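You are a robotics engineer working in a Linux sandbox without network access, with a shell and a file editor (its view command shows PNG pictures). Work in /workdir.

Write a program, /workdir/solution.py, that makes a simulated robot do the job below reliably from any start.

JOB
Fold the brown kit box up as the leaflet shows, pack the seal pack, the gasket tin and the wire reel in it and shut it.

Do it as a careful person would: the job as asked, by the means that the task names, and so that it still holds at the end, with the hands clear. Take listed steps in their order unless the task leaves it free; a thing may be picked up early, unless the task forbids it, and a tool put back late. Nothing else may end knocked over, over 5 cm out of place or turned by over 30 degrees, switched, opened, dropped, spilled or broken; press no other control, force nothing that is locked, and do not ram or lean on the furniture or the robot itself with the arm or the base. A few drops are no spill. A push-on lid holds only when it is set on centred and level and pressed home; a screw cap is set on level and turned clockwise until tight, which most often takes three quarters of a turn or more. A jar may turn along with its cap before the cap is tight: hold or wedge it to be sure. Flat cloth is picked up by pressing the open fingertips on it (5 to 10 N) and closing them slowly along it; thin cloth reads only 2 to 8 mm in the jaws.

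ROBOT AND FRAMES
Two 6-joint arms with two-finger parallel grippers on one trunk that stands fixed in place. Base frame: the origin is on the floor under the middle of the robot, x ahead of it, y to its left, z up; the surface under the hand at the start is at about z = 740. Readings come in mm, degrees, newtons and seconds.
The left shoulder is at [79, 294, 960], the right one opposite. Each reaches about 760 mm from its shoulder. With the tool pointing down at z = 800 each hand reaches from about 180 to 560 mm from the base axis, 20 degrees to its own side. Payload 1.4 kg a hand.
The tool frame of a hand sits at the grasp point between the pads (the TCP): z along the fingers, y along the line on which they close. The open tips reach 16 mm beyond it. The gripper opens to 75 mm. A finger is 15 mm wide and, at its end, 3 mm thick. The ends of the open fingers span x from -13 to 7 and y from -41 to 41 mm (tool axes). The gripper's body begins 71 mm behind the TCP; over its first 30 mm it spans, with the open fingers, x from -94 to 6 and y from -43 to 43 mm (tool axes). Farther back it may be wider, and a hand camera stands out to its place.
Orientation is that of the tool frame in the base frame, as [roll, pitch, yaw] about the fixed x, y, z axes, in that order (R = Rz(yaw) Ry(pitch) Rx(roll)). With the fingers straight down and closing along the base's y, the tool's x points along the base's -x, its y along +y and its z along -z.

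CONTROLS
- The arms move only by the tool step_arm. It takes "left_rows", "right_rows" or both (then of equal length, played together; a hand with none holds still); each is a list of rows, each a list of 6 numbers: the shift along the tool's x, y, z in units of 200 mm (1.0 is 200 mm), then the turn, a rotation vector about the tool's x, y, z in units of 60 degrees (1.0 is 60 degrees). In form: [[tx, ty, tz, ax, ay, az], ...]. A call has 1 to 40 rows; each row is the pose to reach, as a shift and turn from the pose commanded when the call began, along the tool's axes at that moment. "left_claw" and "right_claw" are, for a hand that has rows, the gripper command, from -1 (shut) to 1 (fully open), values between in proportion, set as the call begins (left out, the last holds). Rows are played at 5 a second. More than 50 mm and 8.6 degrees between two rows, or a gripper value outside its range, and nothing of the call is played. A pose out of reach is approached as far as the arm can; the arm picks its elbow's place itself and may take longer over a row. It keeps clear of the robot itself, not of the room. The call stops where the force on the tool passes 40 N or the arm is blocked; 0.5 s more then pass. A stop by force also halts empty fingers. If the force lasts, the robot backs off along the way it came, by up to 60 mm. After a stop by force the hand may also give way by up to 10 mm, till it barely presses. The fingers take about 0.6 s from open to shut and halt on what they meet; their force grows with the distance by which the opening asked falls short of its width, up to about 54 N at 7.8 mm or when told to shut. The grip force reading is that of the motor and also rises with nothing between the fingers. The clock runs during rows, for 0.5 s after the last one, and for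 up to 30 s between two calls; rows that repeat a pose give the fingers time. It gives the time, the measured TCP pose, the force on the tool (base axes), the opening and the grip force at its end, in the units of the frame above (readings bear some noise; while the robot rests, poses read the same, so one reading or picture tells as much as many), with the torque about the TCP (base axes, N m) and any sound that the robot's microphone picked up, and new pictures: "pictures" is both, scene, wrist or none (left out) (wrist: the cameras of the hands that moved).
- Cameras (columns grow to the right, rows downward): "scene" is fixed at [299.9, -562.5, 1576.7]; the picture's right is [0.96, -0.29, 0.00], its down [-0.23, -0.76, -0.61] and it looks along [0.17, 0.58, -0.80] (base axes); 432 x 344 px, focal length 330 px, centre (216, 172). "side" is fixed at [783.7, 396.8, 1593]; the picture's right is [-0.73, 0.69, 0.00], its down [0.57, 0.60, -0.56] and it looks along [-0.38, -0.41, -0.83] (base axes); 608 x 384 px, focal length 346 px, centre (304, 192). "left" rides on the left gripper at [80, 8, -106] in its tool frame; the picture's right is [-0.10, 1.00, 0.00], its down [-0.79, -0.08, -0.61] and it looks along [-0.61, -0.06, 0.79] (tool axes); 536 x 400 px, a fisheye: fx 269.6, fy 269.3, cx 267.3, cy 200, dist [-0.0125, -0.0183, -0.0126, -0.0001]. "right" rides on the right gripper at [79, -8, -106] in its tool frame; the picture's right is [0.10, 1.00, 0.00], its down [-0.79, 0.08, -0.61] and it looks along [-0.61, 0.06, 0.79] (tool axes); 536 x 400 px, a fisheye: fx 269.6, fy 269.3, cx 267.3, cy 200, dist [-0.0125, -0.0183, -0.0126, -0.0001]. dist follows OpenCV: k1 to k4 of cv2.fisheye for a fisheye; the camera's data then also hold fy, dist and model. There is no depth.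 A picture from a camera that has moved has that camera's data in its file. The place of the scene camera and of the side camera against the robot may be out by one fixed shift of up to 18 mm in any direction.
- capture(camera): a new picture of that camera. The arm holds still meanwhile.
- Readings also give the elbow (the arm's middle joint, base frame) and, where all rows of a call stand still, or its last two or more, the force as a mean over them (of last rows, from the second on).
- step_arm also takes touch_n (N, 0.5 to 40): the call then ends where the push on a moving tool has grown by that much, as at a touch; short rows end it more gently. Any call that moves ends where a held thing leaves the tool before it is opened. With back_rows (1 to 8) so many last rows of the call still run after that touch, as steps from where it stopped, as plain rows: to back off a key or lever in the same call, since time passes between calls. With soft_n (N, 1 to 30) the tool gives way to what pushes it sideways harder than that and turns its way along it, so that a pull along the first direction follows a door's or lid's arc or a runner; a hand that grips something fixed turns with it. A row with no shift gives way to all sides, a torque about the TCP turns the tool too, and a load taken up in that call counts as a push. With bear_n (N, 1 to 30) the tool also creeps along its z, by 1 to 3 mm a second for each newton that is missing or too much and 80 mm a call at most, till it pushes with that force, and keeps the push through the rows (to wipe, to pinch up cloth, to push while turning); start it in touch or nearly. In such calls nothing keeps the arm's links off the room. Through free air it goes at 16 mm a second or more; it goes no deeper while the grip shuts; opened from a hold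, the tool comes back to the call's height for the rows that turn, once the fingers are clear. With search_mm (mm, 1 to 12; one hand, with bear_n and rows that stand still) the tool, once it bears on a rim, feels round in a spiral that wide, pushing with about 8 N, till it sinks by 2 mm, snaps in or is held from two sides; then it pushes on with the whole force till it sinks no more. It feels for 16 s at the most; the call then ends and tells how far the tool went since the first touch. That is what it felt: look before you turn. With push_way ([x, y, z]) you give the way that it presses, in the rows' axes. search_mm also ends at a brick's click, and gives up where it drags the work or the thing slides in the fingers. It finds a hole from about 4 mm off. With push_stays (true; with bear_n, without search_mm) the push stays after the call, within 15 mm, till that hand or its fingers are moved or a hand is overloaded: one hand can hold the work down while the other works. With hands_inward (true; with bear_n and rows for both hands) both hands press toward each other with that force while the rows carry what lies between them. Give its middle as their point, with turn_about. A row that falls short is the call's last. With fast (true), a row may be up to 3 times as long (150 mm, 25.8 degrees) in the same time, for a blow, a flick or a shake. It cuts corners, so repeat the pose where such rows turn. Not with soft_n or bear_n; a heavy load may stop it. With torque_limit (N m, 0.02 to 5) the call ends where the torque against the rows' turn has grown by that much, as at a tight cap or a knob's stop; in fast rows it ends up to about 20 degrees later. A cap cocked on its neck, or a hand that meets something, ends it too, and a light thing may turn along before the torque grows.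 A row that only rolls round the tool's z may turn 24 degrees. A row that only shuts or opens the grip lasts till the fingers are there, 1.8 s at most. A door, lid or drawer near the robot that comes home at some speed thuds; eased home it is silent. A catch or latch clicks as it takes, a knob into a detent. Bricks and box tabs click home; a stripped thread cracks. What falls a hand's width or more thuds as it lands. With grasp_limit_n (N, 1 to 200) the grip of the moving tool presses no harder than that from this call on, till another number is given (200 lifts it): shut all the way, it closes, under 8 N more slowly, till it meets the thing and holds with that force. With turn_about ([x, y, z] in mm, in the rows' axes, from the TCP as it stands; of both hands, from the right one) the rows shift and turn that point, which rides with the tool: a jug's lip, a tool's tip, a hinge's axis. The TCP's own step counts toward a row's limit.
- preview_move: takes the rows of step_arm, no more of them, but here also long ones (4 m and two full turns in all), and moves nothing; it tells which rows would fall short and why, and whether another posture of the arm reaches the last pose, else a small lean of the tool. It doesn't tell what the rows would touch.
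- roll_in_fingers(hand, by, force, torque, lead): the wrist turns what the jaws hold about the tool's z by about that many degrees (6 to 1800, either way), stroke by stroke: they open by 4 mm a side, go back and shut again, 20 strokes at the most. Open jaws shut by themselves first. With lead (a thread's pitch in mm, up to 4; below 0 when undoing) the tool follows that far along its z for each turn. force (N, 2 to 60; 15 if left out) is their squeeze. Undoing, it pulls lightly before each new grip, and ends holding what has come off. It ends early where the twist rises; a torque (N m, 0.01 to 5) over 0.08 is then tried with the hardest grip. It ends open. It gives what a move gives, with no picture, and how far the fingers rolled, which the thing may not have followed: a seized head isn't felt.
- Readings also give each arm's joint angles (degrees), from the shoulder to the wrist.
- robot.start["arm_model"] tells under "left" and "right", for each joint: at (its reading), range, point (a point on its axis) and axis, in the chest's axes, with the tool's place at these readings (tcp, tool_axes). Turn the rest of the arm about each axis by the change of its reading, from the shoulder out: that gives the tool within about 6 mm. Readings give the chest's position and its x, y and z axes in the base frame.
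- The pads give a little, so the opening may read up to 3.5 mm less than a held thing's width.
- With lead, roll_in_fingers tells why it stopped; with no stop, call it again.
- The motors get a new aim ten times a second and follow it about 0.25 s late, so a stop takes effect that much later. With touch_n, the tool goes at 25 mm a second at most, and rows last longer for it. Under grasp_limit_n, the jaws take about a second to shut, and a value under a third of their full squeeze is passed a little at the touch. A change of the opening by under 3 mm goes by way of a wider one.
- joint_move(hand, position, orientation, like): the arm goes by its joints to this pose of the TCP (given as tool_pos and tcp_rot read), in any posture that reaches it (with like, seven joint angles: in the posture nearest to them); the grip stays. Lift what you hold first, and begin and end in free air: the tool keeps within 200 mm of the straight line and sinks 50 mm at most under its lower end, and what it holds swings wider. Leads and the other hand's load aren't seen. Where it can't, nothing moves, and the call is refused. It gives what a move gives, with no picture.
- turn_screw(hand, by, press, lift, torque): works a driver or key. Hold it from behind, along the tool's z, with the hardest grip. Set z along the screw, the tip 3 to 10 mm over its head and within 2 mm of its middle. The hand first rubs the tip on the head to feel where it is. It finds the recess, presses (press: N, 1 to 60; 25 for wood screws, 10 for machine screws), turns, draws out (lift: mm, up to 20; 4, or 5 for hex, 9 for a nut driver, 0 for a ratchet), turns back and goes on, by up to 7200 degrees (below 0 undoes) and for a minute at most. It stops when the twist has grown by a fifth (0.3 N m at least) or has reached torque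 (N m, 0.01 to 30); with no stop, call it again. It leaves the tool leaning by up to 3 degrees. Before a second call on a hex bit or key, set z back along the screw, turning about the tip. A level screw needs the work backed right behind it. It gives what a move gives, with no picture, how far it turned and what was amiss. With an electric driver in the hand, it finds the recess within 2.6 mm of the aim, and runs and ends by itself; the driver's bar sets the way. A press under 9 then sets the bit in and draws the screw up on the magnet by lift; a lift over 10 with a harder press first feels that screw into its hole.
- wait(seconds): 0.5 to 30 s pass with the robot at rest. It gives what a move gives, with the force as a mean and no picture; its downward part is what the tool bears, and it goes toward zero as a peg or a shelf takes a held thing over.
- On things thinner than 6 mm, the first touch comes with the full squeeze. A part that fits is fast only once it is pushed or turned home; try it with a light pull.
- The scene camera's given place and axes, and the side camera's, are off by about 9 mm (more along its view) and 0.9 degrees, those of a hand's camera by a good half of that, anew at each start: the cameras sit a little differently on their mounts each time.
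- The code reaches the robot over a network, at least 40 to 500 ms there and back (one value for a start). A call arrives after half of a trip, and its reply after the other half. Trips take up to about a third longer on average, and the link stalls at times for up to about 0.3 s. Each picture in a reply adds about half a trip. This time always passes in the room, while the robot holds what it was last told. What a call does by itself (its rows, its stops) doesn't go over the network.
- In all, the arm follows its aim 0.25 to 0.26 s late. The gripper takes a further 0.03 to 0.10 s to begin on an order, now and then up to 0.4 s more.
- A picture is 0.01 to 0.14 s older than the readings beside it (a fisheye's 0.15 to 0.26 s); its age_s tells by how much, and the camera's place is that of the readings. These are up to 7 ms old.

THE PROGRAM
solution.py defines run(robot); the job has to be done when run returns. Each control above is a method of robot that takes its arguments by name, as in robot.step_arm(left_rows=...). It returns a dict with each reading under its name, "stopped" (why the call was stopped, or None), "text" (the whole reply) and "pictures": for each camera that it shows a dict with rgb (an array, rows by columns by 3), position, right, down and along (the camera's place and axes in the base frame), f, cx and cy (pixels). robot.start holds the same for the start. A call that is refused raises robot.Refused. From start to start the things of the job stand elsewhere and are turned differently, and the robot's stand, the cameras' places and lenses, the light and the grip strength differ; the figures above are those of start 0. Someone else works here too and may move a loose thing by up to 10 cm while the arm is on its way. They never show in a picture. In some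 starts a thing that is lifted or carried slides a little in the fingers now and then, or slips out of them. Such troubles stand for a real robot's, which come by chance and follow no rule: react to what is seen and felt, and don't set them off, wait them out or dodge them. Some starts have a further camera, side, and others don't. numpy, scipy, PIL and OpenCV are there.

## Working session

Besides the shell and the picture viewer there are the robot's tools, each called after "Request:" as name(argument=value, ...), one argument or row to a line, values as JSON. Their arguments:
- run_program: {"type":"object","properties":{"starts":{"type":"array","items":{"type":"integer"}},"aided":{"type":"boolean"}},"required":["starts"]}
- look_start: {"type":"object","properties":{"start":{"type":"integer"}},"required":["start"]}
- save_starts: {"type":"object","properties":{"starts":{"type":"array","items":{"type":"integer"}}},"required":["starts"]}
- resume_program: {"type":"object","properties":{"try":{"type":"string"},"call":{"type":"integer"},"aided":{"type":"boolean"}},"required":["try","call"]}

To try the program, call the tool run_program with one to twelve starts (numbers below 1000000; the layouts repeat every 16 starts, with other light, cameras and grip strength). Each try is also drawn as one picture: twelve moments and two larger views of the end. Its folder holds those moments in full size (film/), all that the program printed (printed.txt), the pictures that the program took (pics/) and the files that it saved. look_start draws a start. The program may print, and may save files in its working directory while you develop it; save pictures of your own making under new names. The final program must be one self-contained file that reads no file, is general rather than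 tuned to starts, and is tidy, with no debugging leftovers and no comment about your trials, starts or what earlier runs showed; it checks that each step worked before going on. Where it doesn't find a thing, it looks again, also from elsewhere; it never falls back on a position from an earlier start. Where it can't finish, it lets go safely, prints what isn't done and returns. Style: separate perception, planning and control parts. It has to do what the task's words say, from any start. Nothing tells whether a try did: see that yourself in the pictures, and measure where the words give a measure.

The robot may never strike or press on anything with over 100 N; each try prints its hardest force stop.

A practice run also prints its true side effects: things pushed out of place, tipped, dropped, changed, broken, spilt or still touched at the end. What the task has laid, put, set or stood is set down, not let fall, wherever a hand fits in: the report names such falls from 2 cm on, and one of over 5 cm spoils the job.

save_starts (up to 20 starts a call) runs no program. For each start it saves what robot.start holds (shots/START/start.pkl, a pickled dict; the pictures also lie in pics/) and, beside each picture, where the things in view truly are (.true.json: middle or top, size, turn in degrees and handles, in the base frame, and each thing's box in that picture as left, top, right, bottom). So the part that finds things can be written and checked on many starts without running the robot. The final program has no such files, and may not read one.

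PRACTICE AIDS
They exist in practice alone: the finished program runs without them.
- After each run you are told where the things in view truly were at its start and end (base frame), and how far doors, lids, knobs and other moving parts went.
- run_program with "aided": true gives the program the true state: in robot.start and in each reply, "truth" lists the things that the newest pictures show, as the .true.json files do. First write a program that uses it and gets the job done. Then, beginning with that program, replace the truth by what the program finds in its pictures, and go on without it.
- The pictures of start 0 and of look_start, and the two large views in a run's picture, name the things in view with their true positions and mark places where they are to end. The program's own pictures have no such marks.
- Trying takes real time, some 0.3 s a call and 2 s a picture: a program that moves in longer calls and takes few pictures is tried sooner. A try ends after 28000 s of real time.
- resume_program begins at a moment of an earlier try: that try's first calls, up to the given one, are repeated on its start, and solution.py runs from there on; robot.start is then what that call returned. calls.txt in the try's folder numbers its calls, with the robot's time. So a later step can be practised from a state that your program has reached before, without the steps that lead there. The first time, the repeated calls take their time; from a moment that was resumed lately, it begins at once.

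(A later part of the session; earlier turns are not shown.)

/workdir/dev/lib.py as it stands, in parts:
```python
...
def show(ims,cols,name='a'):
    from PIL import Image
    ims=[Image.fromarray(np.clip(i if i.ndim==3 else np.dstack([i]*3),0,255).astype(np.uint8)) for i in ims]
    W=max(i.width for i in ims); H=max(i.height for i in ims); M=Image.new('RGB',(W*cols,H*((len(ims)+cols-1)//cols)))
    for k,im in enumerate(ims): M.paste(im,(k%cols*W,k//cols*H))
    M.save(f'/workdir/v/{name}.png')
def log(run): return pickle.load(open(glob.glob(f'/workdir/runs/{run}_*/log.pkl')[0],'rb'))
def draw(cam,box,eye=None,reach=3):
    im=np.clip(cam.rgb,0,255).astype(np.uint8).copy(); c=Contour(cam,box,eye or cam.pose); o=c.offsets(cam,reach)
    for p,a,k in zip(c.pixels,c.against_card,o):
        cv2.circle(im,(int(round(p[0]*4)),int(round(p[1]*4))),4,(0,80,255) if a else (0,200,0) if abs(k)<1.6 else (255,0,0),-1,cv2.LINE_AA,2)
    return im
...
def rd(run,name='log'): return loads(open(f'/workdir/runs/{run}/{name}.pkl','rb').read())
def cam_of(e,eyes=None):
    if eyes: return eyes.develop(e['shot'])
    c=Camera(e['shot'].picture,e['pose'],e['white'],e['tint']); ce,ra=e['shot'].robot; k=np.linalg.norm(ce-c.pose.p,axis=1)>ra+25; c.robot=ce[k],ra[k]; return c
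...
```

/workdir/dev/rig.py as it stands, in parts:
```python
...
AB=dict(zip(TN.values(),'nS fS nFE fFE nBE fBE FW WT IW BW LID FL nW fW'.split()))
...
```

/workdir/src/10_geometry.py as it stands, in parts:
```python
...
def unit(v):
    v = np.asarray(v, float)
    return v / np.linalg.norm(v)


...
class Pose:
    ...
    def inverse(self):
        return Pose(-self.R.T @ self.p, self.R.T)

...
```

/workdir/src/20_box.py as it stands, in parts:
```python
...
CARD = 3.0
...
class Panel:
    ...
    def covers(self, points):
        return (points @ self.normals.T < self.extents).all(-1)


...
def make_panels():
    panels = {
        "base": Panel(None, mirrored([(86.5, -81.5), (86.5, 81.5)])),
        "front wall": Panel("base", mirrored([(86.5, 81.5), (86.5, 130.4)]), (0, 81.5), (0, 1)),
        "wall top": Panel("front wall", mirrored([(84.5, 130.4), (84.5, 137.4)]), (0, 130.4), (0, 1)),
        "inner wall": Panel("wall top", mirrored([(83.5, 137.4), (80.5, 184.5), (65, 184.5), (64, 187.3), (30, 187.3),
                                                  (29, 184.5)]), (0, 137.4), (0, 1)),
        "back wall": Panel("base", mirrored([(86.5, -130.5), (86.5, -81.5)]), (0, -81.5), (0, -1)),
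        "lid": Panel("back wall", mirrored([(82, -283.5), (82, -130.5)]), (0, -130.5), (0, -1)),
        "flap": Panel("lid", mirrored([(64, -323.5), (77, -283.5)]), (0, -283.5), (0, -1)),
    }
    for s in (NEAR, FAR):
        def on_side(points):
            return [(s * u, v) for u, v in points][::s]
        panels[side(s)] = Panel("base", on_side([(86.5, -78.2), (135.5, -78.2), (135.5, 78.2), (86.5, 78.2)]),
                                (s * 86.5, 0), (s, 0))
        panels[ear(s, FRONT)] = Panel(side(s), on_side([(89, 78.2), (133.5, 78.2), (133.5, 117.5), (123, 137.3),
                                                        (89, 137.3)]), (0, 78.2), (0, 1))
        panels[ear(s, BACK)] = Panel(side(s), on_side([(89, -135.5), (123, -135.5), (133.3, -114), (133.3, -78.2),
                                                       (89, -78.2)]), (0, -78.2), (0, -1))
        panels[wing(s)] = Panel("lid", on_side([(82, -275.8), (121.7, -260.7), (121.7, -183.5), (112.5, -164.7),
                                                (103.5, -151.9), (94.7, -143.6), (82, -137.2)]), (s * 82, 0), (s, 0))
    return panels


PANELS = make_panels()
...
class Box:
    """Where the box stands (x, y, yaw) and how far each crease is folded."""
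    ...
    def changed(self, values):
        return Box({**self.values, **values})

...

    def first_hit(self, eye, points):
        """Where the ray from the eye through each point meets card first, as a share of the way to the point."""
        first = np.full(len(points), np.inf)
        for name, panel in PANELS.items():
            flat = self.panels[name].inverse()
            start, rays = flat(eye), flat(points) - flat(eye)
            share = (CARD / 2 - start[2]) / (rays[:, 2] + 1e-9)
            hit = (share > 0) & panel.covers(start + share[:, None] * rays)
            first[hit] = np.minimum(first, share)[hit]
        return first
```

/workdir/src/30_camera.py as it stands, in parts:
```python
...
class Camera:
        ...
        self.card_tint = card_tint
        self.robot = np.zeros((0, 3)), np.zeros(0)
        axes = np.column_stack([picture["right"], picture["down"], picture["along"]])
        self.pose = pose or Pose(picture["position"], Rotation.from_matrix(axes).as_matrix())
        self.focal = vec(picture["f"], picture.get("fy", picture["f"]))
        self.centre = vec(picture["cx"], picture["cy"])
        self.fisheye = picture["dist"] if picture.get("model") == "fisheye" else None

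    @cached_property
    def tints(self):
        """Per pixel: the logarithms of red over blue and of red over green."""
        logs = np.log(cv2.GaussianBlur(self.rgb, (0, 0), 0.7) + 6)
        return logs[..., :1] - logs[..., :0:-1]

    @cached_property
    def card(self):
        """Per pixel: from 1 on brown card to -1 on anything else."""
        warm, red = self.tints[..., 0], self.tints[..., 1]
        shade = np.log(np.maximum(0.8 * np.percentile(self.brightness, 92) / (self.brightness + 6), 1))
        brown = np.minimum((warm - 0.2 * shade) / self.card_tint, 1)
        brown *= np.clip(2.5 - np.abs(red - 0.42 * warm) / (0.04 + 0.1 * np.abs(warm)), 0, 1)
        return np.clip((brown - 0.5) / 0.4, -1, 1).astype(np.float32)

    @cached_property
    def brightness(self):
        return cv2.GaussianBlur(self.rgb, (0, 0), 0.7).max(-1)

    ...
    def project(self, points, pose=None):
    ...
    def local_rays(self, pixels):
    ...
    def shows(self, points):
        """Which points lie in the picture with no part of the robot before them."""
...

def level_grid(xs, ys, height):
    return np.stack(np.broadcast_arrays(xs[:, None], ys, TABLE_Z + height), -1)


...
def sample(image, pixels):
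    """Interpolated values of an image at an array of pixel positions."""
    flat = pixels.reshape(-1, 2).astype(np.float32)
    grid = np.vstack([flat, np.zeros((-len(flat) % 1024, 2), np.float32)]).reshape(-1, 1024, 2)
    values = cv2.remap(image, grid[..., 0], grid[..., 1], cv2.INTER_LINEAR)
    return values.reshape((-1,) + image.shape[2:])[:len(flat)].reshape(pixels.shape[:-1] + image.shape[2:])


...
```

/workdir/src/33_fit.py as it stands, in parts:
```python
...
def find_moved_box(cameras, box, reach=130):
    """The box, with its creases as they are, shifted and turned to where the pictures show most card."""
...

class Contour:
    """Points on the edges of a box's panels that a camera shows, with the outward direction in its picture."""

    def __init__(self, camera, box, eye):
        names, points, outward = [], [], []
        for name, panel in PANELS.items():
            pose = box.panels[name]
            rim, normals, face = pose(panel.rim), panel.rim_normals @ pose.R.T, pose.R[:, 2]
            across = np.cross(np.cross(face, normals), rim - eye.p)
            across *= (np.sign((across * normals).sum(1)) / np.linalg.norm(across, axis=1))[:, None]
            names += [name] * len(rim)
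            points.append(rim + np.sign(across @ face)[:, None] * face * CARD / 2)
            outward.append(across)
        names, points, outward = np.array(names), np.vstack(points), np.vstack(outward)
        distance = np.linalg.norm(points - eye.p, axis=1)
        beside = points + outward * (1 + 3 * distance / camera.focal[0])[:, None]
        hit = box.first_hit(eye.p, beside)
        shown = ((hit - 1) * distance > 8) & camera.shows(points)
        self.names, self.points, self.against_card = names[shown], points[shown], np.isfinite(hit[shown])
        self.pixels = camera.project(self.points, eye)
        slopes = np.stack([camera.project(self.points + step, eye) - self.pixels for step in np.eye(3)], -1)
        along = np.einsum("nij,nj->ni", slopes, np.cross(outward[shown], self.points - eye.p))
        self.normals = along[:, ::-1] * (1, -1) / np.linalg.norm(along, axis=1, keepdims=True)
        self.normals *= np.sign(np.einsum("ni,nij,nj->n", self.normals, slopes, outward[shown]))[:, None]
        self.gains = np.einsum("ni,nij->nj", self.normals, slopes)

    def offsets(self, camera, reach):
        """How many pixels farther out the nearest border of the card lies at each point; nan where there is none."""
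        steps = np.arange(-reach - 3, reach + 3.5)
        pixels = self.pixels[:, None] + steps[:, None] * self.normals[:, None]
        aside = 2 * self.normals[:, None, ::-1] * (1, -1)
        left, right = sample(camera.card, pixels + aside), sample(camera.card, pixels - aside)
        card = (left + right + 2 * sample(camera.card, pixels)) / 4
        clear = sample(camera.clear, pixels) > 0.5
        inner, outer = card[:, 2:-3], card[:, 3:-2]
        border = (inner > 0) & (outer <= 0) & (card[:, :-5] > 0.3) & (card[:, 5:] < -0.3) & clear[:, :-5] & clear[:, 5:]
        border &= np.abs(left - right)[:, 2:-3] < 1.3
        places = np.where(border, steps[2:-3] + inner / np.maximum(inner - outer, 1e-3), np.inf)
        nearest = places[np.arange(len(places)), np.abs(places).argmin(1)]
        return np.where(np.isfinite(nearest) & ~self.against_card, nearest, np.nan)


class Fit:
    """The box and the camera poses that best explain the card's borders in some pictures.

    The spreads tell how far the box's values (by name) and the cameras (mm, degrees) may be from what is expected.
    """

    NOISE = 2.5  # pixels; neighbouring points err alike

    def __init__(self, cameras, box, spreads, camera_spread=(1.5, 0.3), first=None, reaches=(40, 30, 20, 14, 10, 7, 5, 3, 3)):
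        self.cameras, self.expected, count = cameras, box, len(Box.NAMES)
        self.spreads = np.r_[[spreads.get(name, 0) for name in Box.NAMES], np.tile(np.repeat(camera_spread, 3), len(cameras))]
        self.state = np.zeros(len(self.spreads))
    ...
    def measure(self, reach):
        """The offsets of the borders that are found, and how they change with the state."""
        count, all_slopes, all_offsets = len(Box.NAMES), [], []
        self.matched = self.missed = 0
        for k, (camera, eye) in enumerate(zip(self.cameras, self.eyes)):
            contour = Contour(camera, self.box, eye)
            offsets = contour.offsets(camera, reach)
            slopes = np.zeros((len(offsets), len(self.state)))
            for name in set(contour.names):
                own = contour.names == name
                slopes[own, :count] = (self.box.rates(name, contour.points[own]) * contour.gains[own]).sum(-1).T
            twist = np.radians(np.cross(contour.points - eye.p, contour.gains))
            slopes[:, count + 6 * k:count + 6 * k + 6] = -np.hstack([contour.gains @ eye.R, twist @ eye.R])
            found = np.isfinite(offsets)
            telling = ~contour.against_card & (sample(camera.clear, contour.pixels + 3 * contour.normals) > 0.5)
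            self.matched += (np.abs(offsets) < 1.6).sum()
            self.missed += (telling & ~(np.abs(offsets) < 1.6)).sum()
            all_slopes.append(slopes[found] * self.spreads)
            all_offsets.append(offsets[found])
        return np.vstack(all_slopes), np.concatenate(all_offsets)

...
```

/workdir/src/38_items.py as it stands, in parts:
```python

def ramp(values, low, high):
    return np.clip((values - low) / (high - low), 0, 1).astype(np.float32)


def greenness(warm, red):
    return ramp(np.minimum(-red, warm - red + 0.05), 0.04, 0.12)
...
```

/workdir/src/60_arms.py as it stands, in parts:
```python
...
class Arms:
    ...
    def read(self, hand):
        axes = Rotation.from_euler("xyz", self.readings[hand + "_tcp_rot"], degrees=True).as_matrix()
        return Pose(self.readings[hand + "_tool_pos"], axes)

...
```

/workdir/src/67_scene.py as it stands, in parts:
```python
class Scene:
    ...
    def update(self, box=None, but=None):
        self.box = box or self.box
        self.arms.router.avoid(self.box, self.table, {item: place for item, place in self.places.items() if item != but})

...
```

View /workdir/v/a.png

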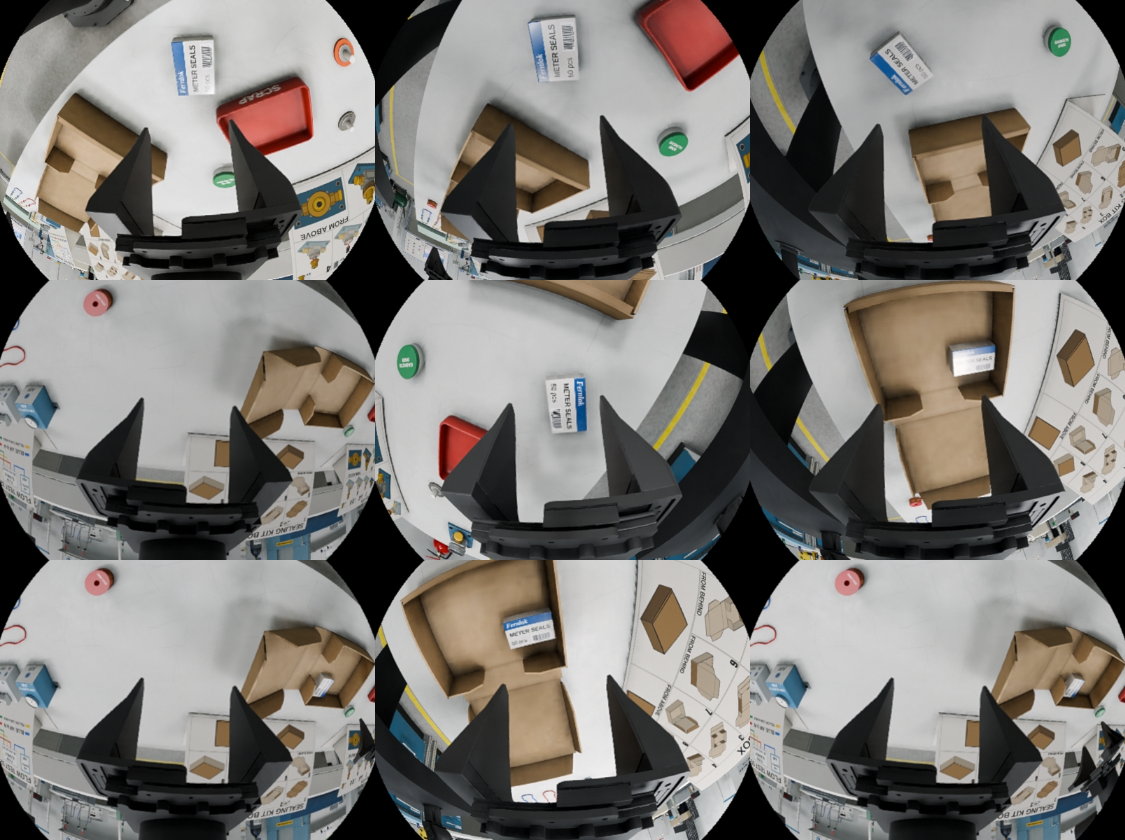

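```bash
cd /workdir; cat >> dev/lib.py <<'E'
def ins_cams(run,cache={}):
    if run not in cache: cache[run]=rd(run),rd(run,'ins')
    L,I=cache[run]; return [(i,[cam_of(L[k]) for k in i['shots']],L[i['shots'][-1]]['call']) for i in I]
E
cat > /tmp/t.py <<'E'
exec(open('/workdir/dev/lib.py').read())
ims=[]
for run,calls in (('056_start1',(252,293)),('056_start11',(167,)),('056_start12',(181,))):
    for i,c,n in ins_cams(run):
        if n in calls: ims+=[draw(k,i['box']) for k in c]
show([cv2.resize(i,None,fx=.75,fy=.75,interpolation=cv2.INTER_AREA) for i in ims],4)
E
python3 /tmp/t.py
```

```text
(no output)
```

View /workdir/v/a.png

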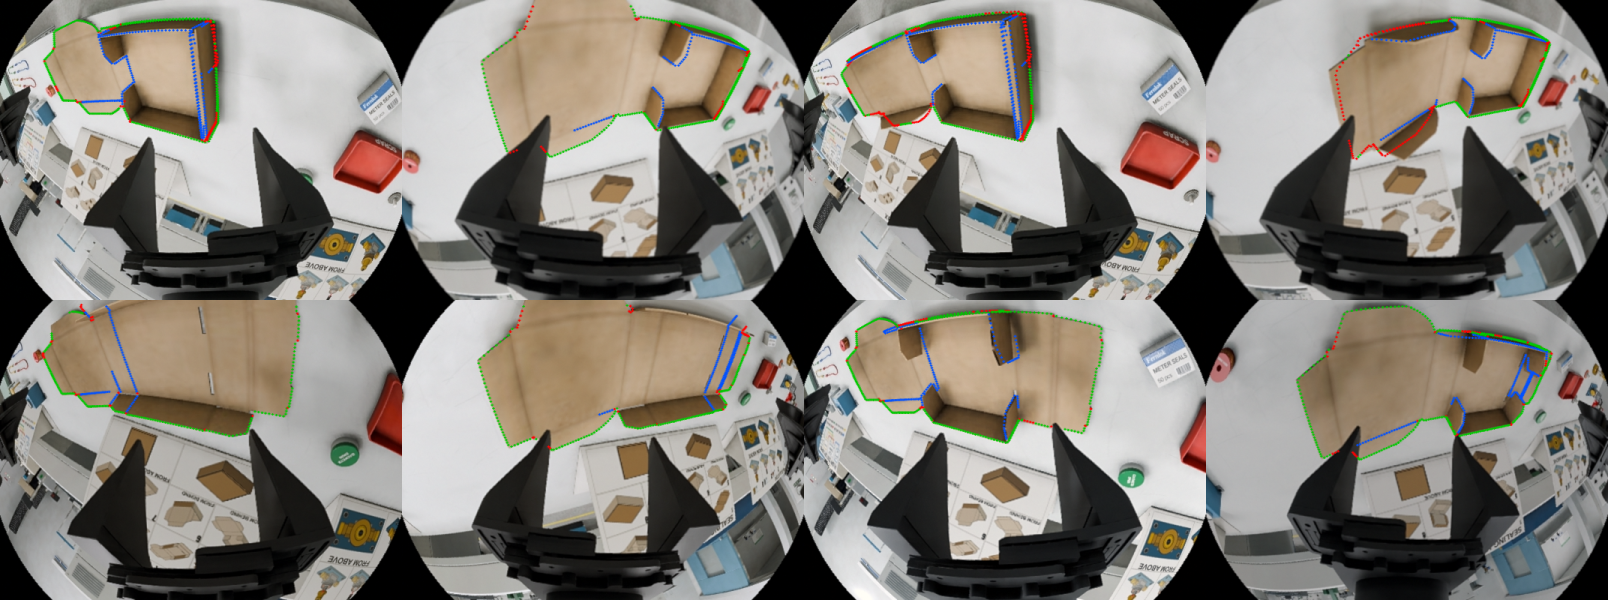

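```bash
cd /workdir; python3 - <<'E'
s=open('/workdir/src/20_box.py').read()
i=s.index('    def first_hit')
s=s[:i]+'''    def first_hit(self, eye, points):
        """Where the ray from the eye through each point meets card first, as a share of the way to the point.

        Also gives the upward part of the normal of that face; the more it has, the brighter it is lit.
        """
        first, upward = np.full(len(points), np.inf), np.zeros(len(points))
        for name, panel in PANELS.items():
            pose = self.panels[name]
            start, rays = pose.inverse()(eye), (points - eye) @ pose.R
            share = (CARD / 2 - start[2]) / (rays[:, 2] + 1e-9)
            hit = (share > 0) & (share < first) & panel.covers(start + share[:, None] * rays)
            first[hit], upward[hit] = share[hit], pose.R[2, 2] * np.sign(start[2])
        return first, upward
'''
open('/workdir/src/20_box.py','w').write(s)

s=open('/workdir/src/30_camera.py').read()
s=s.replace('''    @cached_property
    def clear(self):''','''    @cached_property
    def darkness(self):
        """Per pixel: the logarithm of how much darker it is than card that lies flat."""
        lit = self.brightness[self.card > 0.5]
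        return np.log((np.percentile(lit, 75) if len(lit) else 150) / (self.brightness + 3)).astype(np.float32)

    @cached_property
    def clear(self):''')
open('/workdir/src/30_camera.py','w').write(s)

s=open('/workdir/src/33_fit.py').read()
i=s.index('class Contour:'); j=s.index('class Fit:')
s=s[:i]+'''class Contour:
    """Points on the edges of a box's panels that a camera shows, with the outward direction in its picture.

    An edge stands out either against the background, or against other card that is lit differently.
    """

    def __init__(self, camera, box, eye):
        names, points, outward, face_border, upward = [], [], [], [], []
        for name, panel in PANELS.items():
            pose = box.panels[name]
            rim, normals = pose(panel.rim), panel.rim_normals @ pose.R.T
            face = pose.R[:, 2] * np.sign(pose.R[:, 2] @ (eye.p - rim[0]))
            across = np.cross(np.cross(face, normals), rim - eye.p)
            across *= (np.sign((across * normals).sum(1)) / np.linalg.norm(across, axis=1))[:, None]
            edge_on = face @ unit(eye.p - rim.mean(0)) < 0.15
            names += [name] * len(rim)
            upward += [np.nan if edge_on else face[2]] * len(rim)
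            points.append(rim + np.sign(across @ face)[:, None] * face * CARD / 2)
            face_border.append(rim + face * CARD / 2)
            outward.append(across)
        names, points, outward = np.array(names), np.vstack(points), np.vstack(outward)
        distance = np.linalg.norm(points - eye.p, axis=1)
        hit, behind = box.first_hit(eye.p, points + outward * (1 + 3 * distance / camera.focal[0])[:, None])
        contrast = np.where(np.isfinite(hit), np.maximum(behind, 0) - np.maximum(upward, 0), 0)
        points = np.where(np.isfinite(hit)[:, None], np.vstack(face_border), points)
        shown = ((hit - 1) * distance > 8) & camera.shows(points) & (np.isinf(hit) | (np.abs(contrast) > 0.5))
        self.names, self.points, self.contrast = names[shown], points[shown], np.sign(contrast[shown])
        self.pixels = camera.project(self.points, eye)
        slopes = np.stack([camera.project(self.points + step, eye) - self.pixels for step in np.eye(3)], -1)
        along = np.einsum("nij,nj->ni", slopes, np.cross(outward[shown], self.points - eye.p))
        self.normals = along[:, ::-1] * (1, -1) / np.linalg.norm(along, axis=1, keepdims=True)
        self.normals *= np.sign(np.einsum("ni,nij,nj->n", self.normals, slopes, outward[shown]))[:, None]
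        self.gains = np.einsum("ni,nij->nj", self.normals, slopes)

    def offsets(self, camera, reach):
        """How many pixels farther out the nearest border of the right kind lies at each point; nan where there is none."""
        steps = np.arange(-reach - 3, reach + 3.5)
        pixels = self.pixels[:, None] + steps[:, None] * self.normals[:, None]
        aside = 2 * self.normals[:, None, ::-1] * (1, -1)
        left, right = sample(camera.card, pixels + aside), sample(camera.card, pixels - aside)
        card = (left + right + 2 * sample(camera.card, pixels)) / 4
        clear = sample(camera.clear, pixels) > 0.5
        inner, outer = card[:, 2:-3], card[:, 3:-2]
        border = (inner > 0) & (outer <= 0) & (card[:, :-5] > 0.3) & (card[:, 5:] < -0.3) & clear[:, :-5] & clear[:, 5:]
        border &= np.abs(left - right)[:, 2:-3] < 1.3
        dark = sum(sample(camera.darkness, pixels + k * aside) for k in (-1, 0, 1)) / 3 * self.contrast[:, None]
        fall = dark[:, :-3] - dark[:, 3:]
        before, fall, after = fall[:, :-2], fall[:, 1:-1], fall[:, 2:]
        shading = (fall > 0.2) & (fall >= before) & (fall > after) & (np.maximum(card[:, :-5], card[:, 5:]) > 0.3)
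        places = np.where(self.contrast[:, None] == 0,
                          np.where(border, inner / np.maximum(inner - outer, 1e-3), np.inf),
                          np.where(shading, 0.5 + (after - before) / np.maximum(4 * fall - 2 * before - 2 * after, 1e-3), np.inf))
        places += steps[2:-3]
        nearest = places[np.arange(len(places)), np.abs(places).argmin(1)]
        return np.where(np.isfinite(nearest), nearest, np.nan)


class Likeness:
    """Compares boxes with some pictures, area by area: where there is card, and where it is dark."""

    def __init__(self, cameras, eyes, box):
        self.samples = []
        for camera, eye in zip(cameras, eyes):
            rows, columns = camera.card.shape
            pixels = np.mgrid[:columns:5, :rows:5].reshape(2, -1).T
            rays = camera.local_rays(pixels) @ eye.R.T
            points = eye.p + rays * np.linalg.norm(box.pose.p - eye.p)
            middle = box.pose((0, -60, 30)) - eye.p
            useful = (np.linalg.norm(np.cross(rays, middle), axis=1) < 270) & (rays @ middle > 0) & camera.shows(points)
            x, y = pixels[useful].T
            self.samples.append((eye.p, points[useful], (camera.card * camera.clear)[y, x], ramp(camera.darkness[y, x], 0.15, 0.55)))

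    def __call__(self, box):
        score = 0
        for eye, points, card, dark in self.samples:
            hit, upward = box.first_hit(eye, points)
            score += (card - np.maximum(card, 0) * np.abs(dark - ramp(-upward, -0.85, -0.3)))[np.isfinite(hit)].sum()
        return score

    def best_angles(self, box, names):
        """The box with each of these creases folded to where it is most like the pictures."""
        for name in names:
            angles = np.arange(-8, 121, 8)
            scores = [self(box.changed({name: angle})) - 0.1 * abs(angle - box[name]) for angle in angles]
            if max(scores) > self(box):
                box = box.changed({name: angles[np.argmax(scores)]})
        return box


'''+s[j:]
s=s.replace("telling = ~contour.against_card & (sample(camera.clear, contour.pixels + 3 * contour.normals) > 0.5)","telling = sample(camera.clear, contour.pixels + 3 * contour.normals) > 0.5")
s+='''

def measure_box(cameras, before, expected):
    """The fit of a box of which some values may have changed, presumably to those expected."""
    spreads = {**dict.fromkeys(Box.NAMES, 3), "x": 12, "y": 12, "yaw": 4, **dict.fromkeys(expected, 12)}
    guess = before.changed(expected)
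    fits = [Fit(cameras, guess, spreads)]
    if fits[0].quality < 0.6:
        fits += [Fit(cameras, find_moved_box(cameras, box), spreads) for box in (guess, before)]
    best = max(fits, key=lambda fit: fit.quality)
    likeness = Likeness(cameras, best.eyes, best.box)
    creases = [name for name in Box.NAMES[3:] if name in expected]
    for box in (best.box, best.box.changed({name: before[name] for name in creases})):
        other = likeness.best_angles(box, creases)
        if all(max(abs(other[name] - fit.box[name]) for name in Box.NAMES) > 8 for fit in fits):
            fits.append(Fit(cameras, other, spreads, reaches=(10, 7, 5, 3, 3)))
    return max(fits, key=lambda fit: likeness(fit.box) + 8 * (fit is best))
'''
open('/workdir/src/33_fit.py','w').write(s)
s=open('/workdir/src/38_items.py').read()
r='''def ramp(values, low, high):
    return np.clip((values - low) / (high - low), 0, 1).astype(np.float32)


'''
open('/workdir/src/38_items.py','w').write(s.replace(r,''))
s=open('/workdir/src/30_camera.py').read()
open('/workdir/src/30_camera.py','w').write(s.replace('def level_grid(',r+'def level_grid('))
s=open('/workdir/dev/lib.py').read()
s=s.replace("zip(c.pixels,c.against_card,o)","zip(c.pixels,c.contrast!=0,o)").replace("(0,80,255) if a else (0,200,0) if abs(k)<1.6 else (255,0,0)","((0,80,255) if a else (0,200,0)) if abs(k)<1.6 else (255,0,0)")
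open('/workdir/dev/lib.py','w').write(s)
E
cat > dev/refit.py <<'E'
exec(open('/workdir/dev/lib.py').read())
def refit(run,lo=0,hi=9999,tol=3.5,ims=None,want=()):
    prev=None
    for i,c,n in ins_cams(run):
        if not lo<=n<=hi: continue
        before=i['before'] if prev is None else i['before'].changed({k:prev[k] for k in Box.NAMES[3:]})
        ex=dict(i['expected']); T=i['truth']
        if 'back wall' in ex and 'flap' not in ex and prev: ex.update({k:prev[k] for k in ('back wall','lid')})
        t=time.time(); f=measure_box(c,before,ex); prev=f.box
        print(n,'q%.2f %.0fs'%(f.quality,time.time()-t),' '.join(f"{AB[k]}={f.box[k]:.0f}/{T.get(k,np.nan):.0f}" for k in Box.NAMES[3:] if k in ex or abs(T.get(k,f.box[k])-f.box[k])>tol))
        if n in want: ims+=[draw(k,f.box,e) for k,e in zip(c,f.eyes)]
if __name__=='__main__' and len(sys.argv)>1:
    ims=[]; refit(sys.argv[1],int(sys.argv[2]),int(sys.argv[3]),ims=ims,want=[int(a) for a in sys.argv[4:]])
    if ims: show([cv2.resize(i,None,fx=.75,fy=.75,interpolation=cv2.INTER_AREA) for i in ims],4)
E
python3 dev/refit.py 056_start1 100 345 > /tmp/a.txt 2>&1 & python3 dev/refit.py 056_start12 90 320; wait; cat /tmp/a.txt
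```

```text
91 q0.90 3s LID=11/12 FL=18/18 nS=24/22 fS=22/21
108 q0.91 1s fS=78/79
129 q0.84 1s nS=79/79
142 q0.85 2s fS=80/80 fFE=89/86
155 q0.87 2s nS=78/80 nFE=87/86
168 q0.87 2s fS=79/80 fBE=89/89
181 q0.88 2s nS=79/80 nBE=88/88
191 q0.87 2s nS=79/80 nBE=87/88
204 q0.87 2s FW=8/6
221 q0.87 2s FW=53/54 WT=24/34 IW=15/2
237 q0.84 5s FW=88/90 WT=68/73 IW=103/106 nS=87/88 nFE=83/90 nW=-4/0 fS=90/88 fFE=85/90
250 q0.77 2s WT=67/74 BW=28/28 LID=22/23 FL=-0/-2 nFE=83/90 fFE=85/90
264 q0.82 3s WT=67/75 BW=22/26 LID=21/20 nFE=83/90 nW=85/87 fFE=85/90
278 q0.85 3s WT=66/76 BW=16/18 LID=19/20 nFE=83/90 fFE=85/90 fW=81/81
289 q0.83 3s WT=65/76 BW=19/19 LID=23/24 nFE=82/90 fFE=85/90 fW=81/81
303 q0.83 3s WT=64/76 BW=16/17 LID=25/23 nFE=82/90 nW=88/88 fFE=85/90
314 q0.82 3s WT=64/76 BW=6/17 LID=23/22 FL=52/53 nFE=82/90 fFE=85/90
117 q0.87 3s LID=10/11 FL=16/16 nS=23/24 fS=20/20
134 q0.87 1s fS=77/79
154 q0.89 1s nS=79/79
167 q0.88 2s fS=76/79 fFE=90/87
180 q0.83 2s nS=81/79 nFE=88/86
193 q0.81 2s fS=76/79 fBE=87/87
206 q0.84 2s nS=79/80 nBE=86/87
219 q0.84 1s FW=8/7
236 q0.84 3s FW=51/52 WT=23/38 IW=20/2
252 q0.81 6s FW=88/90 WT=68/80 IW=103/99 nS=89/90 nFE=82/90 fS=90/89 fFE=85/90
265 q0.72 3s WT=67/80 IW=103/99 BW=30/30 LID=18/23 FL=26/-3 nFE=82/90 fFE=85/90
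279 q0.68 3s WT=66/80 IW=103/99 BW=27/30 LID=10/17 FL=24/-3 nFE=82/90 nW=87/87 fFE=85/90
293 q0.73 3s WT=65/80 IW=103/99 BW=13/10 LID=12/19 FL=24/-4 nFE=81/90 fFE=85/90 fW=76/79
304 q0.74 3s WT=65/80 IW=104/99 BW=9/10 LID=16/18 FL=23/-4 nFE=81/90 fFE=84/90 fW=74/79
316 q0.72 3s WT=64/80 IW=104/99 BW=11/8 LID=23/23 FL=22/-3 nFE=81/90 fFE=84/90 fW=77/80
330 q0.70 3s WT=64/80 IW=104/99 BW=10/10 LID=21/21 FL=22/-1 nFE=80/90 nW=88/88 fFE=84/90 fW=76/80
341 q0.74 2s WT=63/80 IW=104/99 BW=4/10 LID=24/23 FL=49/53 nFE=80/90 fFE=84/90 fW=75/80
```

```bash
cd /workdir; ls; wc -l src/*; ls dev; ls runs | tail -20
```

```text
dev
old
pics
runs
shots
solution.py
src
start0
v
   211 src/10_geometry.py
   132 src/20_box.py
   168 src/30_camera.py
   200 src/33_fit.py
    44 src/36_calibrate.py
   151 src/38_items.py
   132 src/40_plan.py
    48 src/50_views.py
   141 src/52_folds.py
    90 src/55_handling.py
   128 src/60_arms.py
    57 src/65_eyes.py
    76 src/67_scene.py
   257 src/70_folder.py
    68 src/75_packer.py
   132 src/80_job.py
  2035 total
audit.py
dry.py
e.py
lib.py
man.py
mk.py
mont.py
pics.py
refit.py
rig.py
045_start12
046_start12
047_start12
048_start12
049_start12
050_start12
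051_start12
052_start12
053_start12
054_start1
054_start11
054_start15
054_start6
055_start1
055_start11
055_start12
055_start6
056_start1
056_start11
056_start12
```

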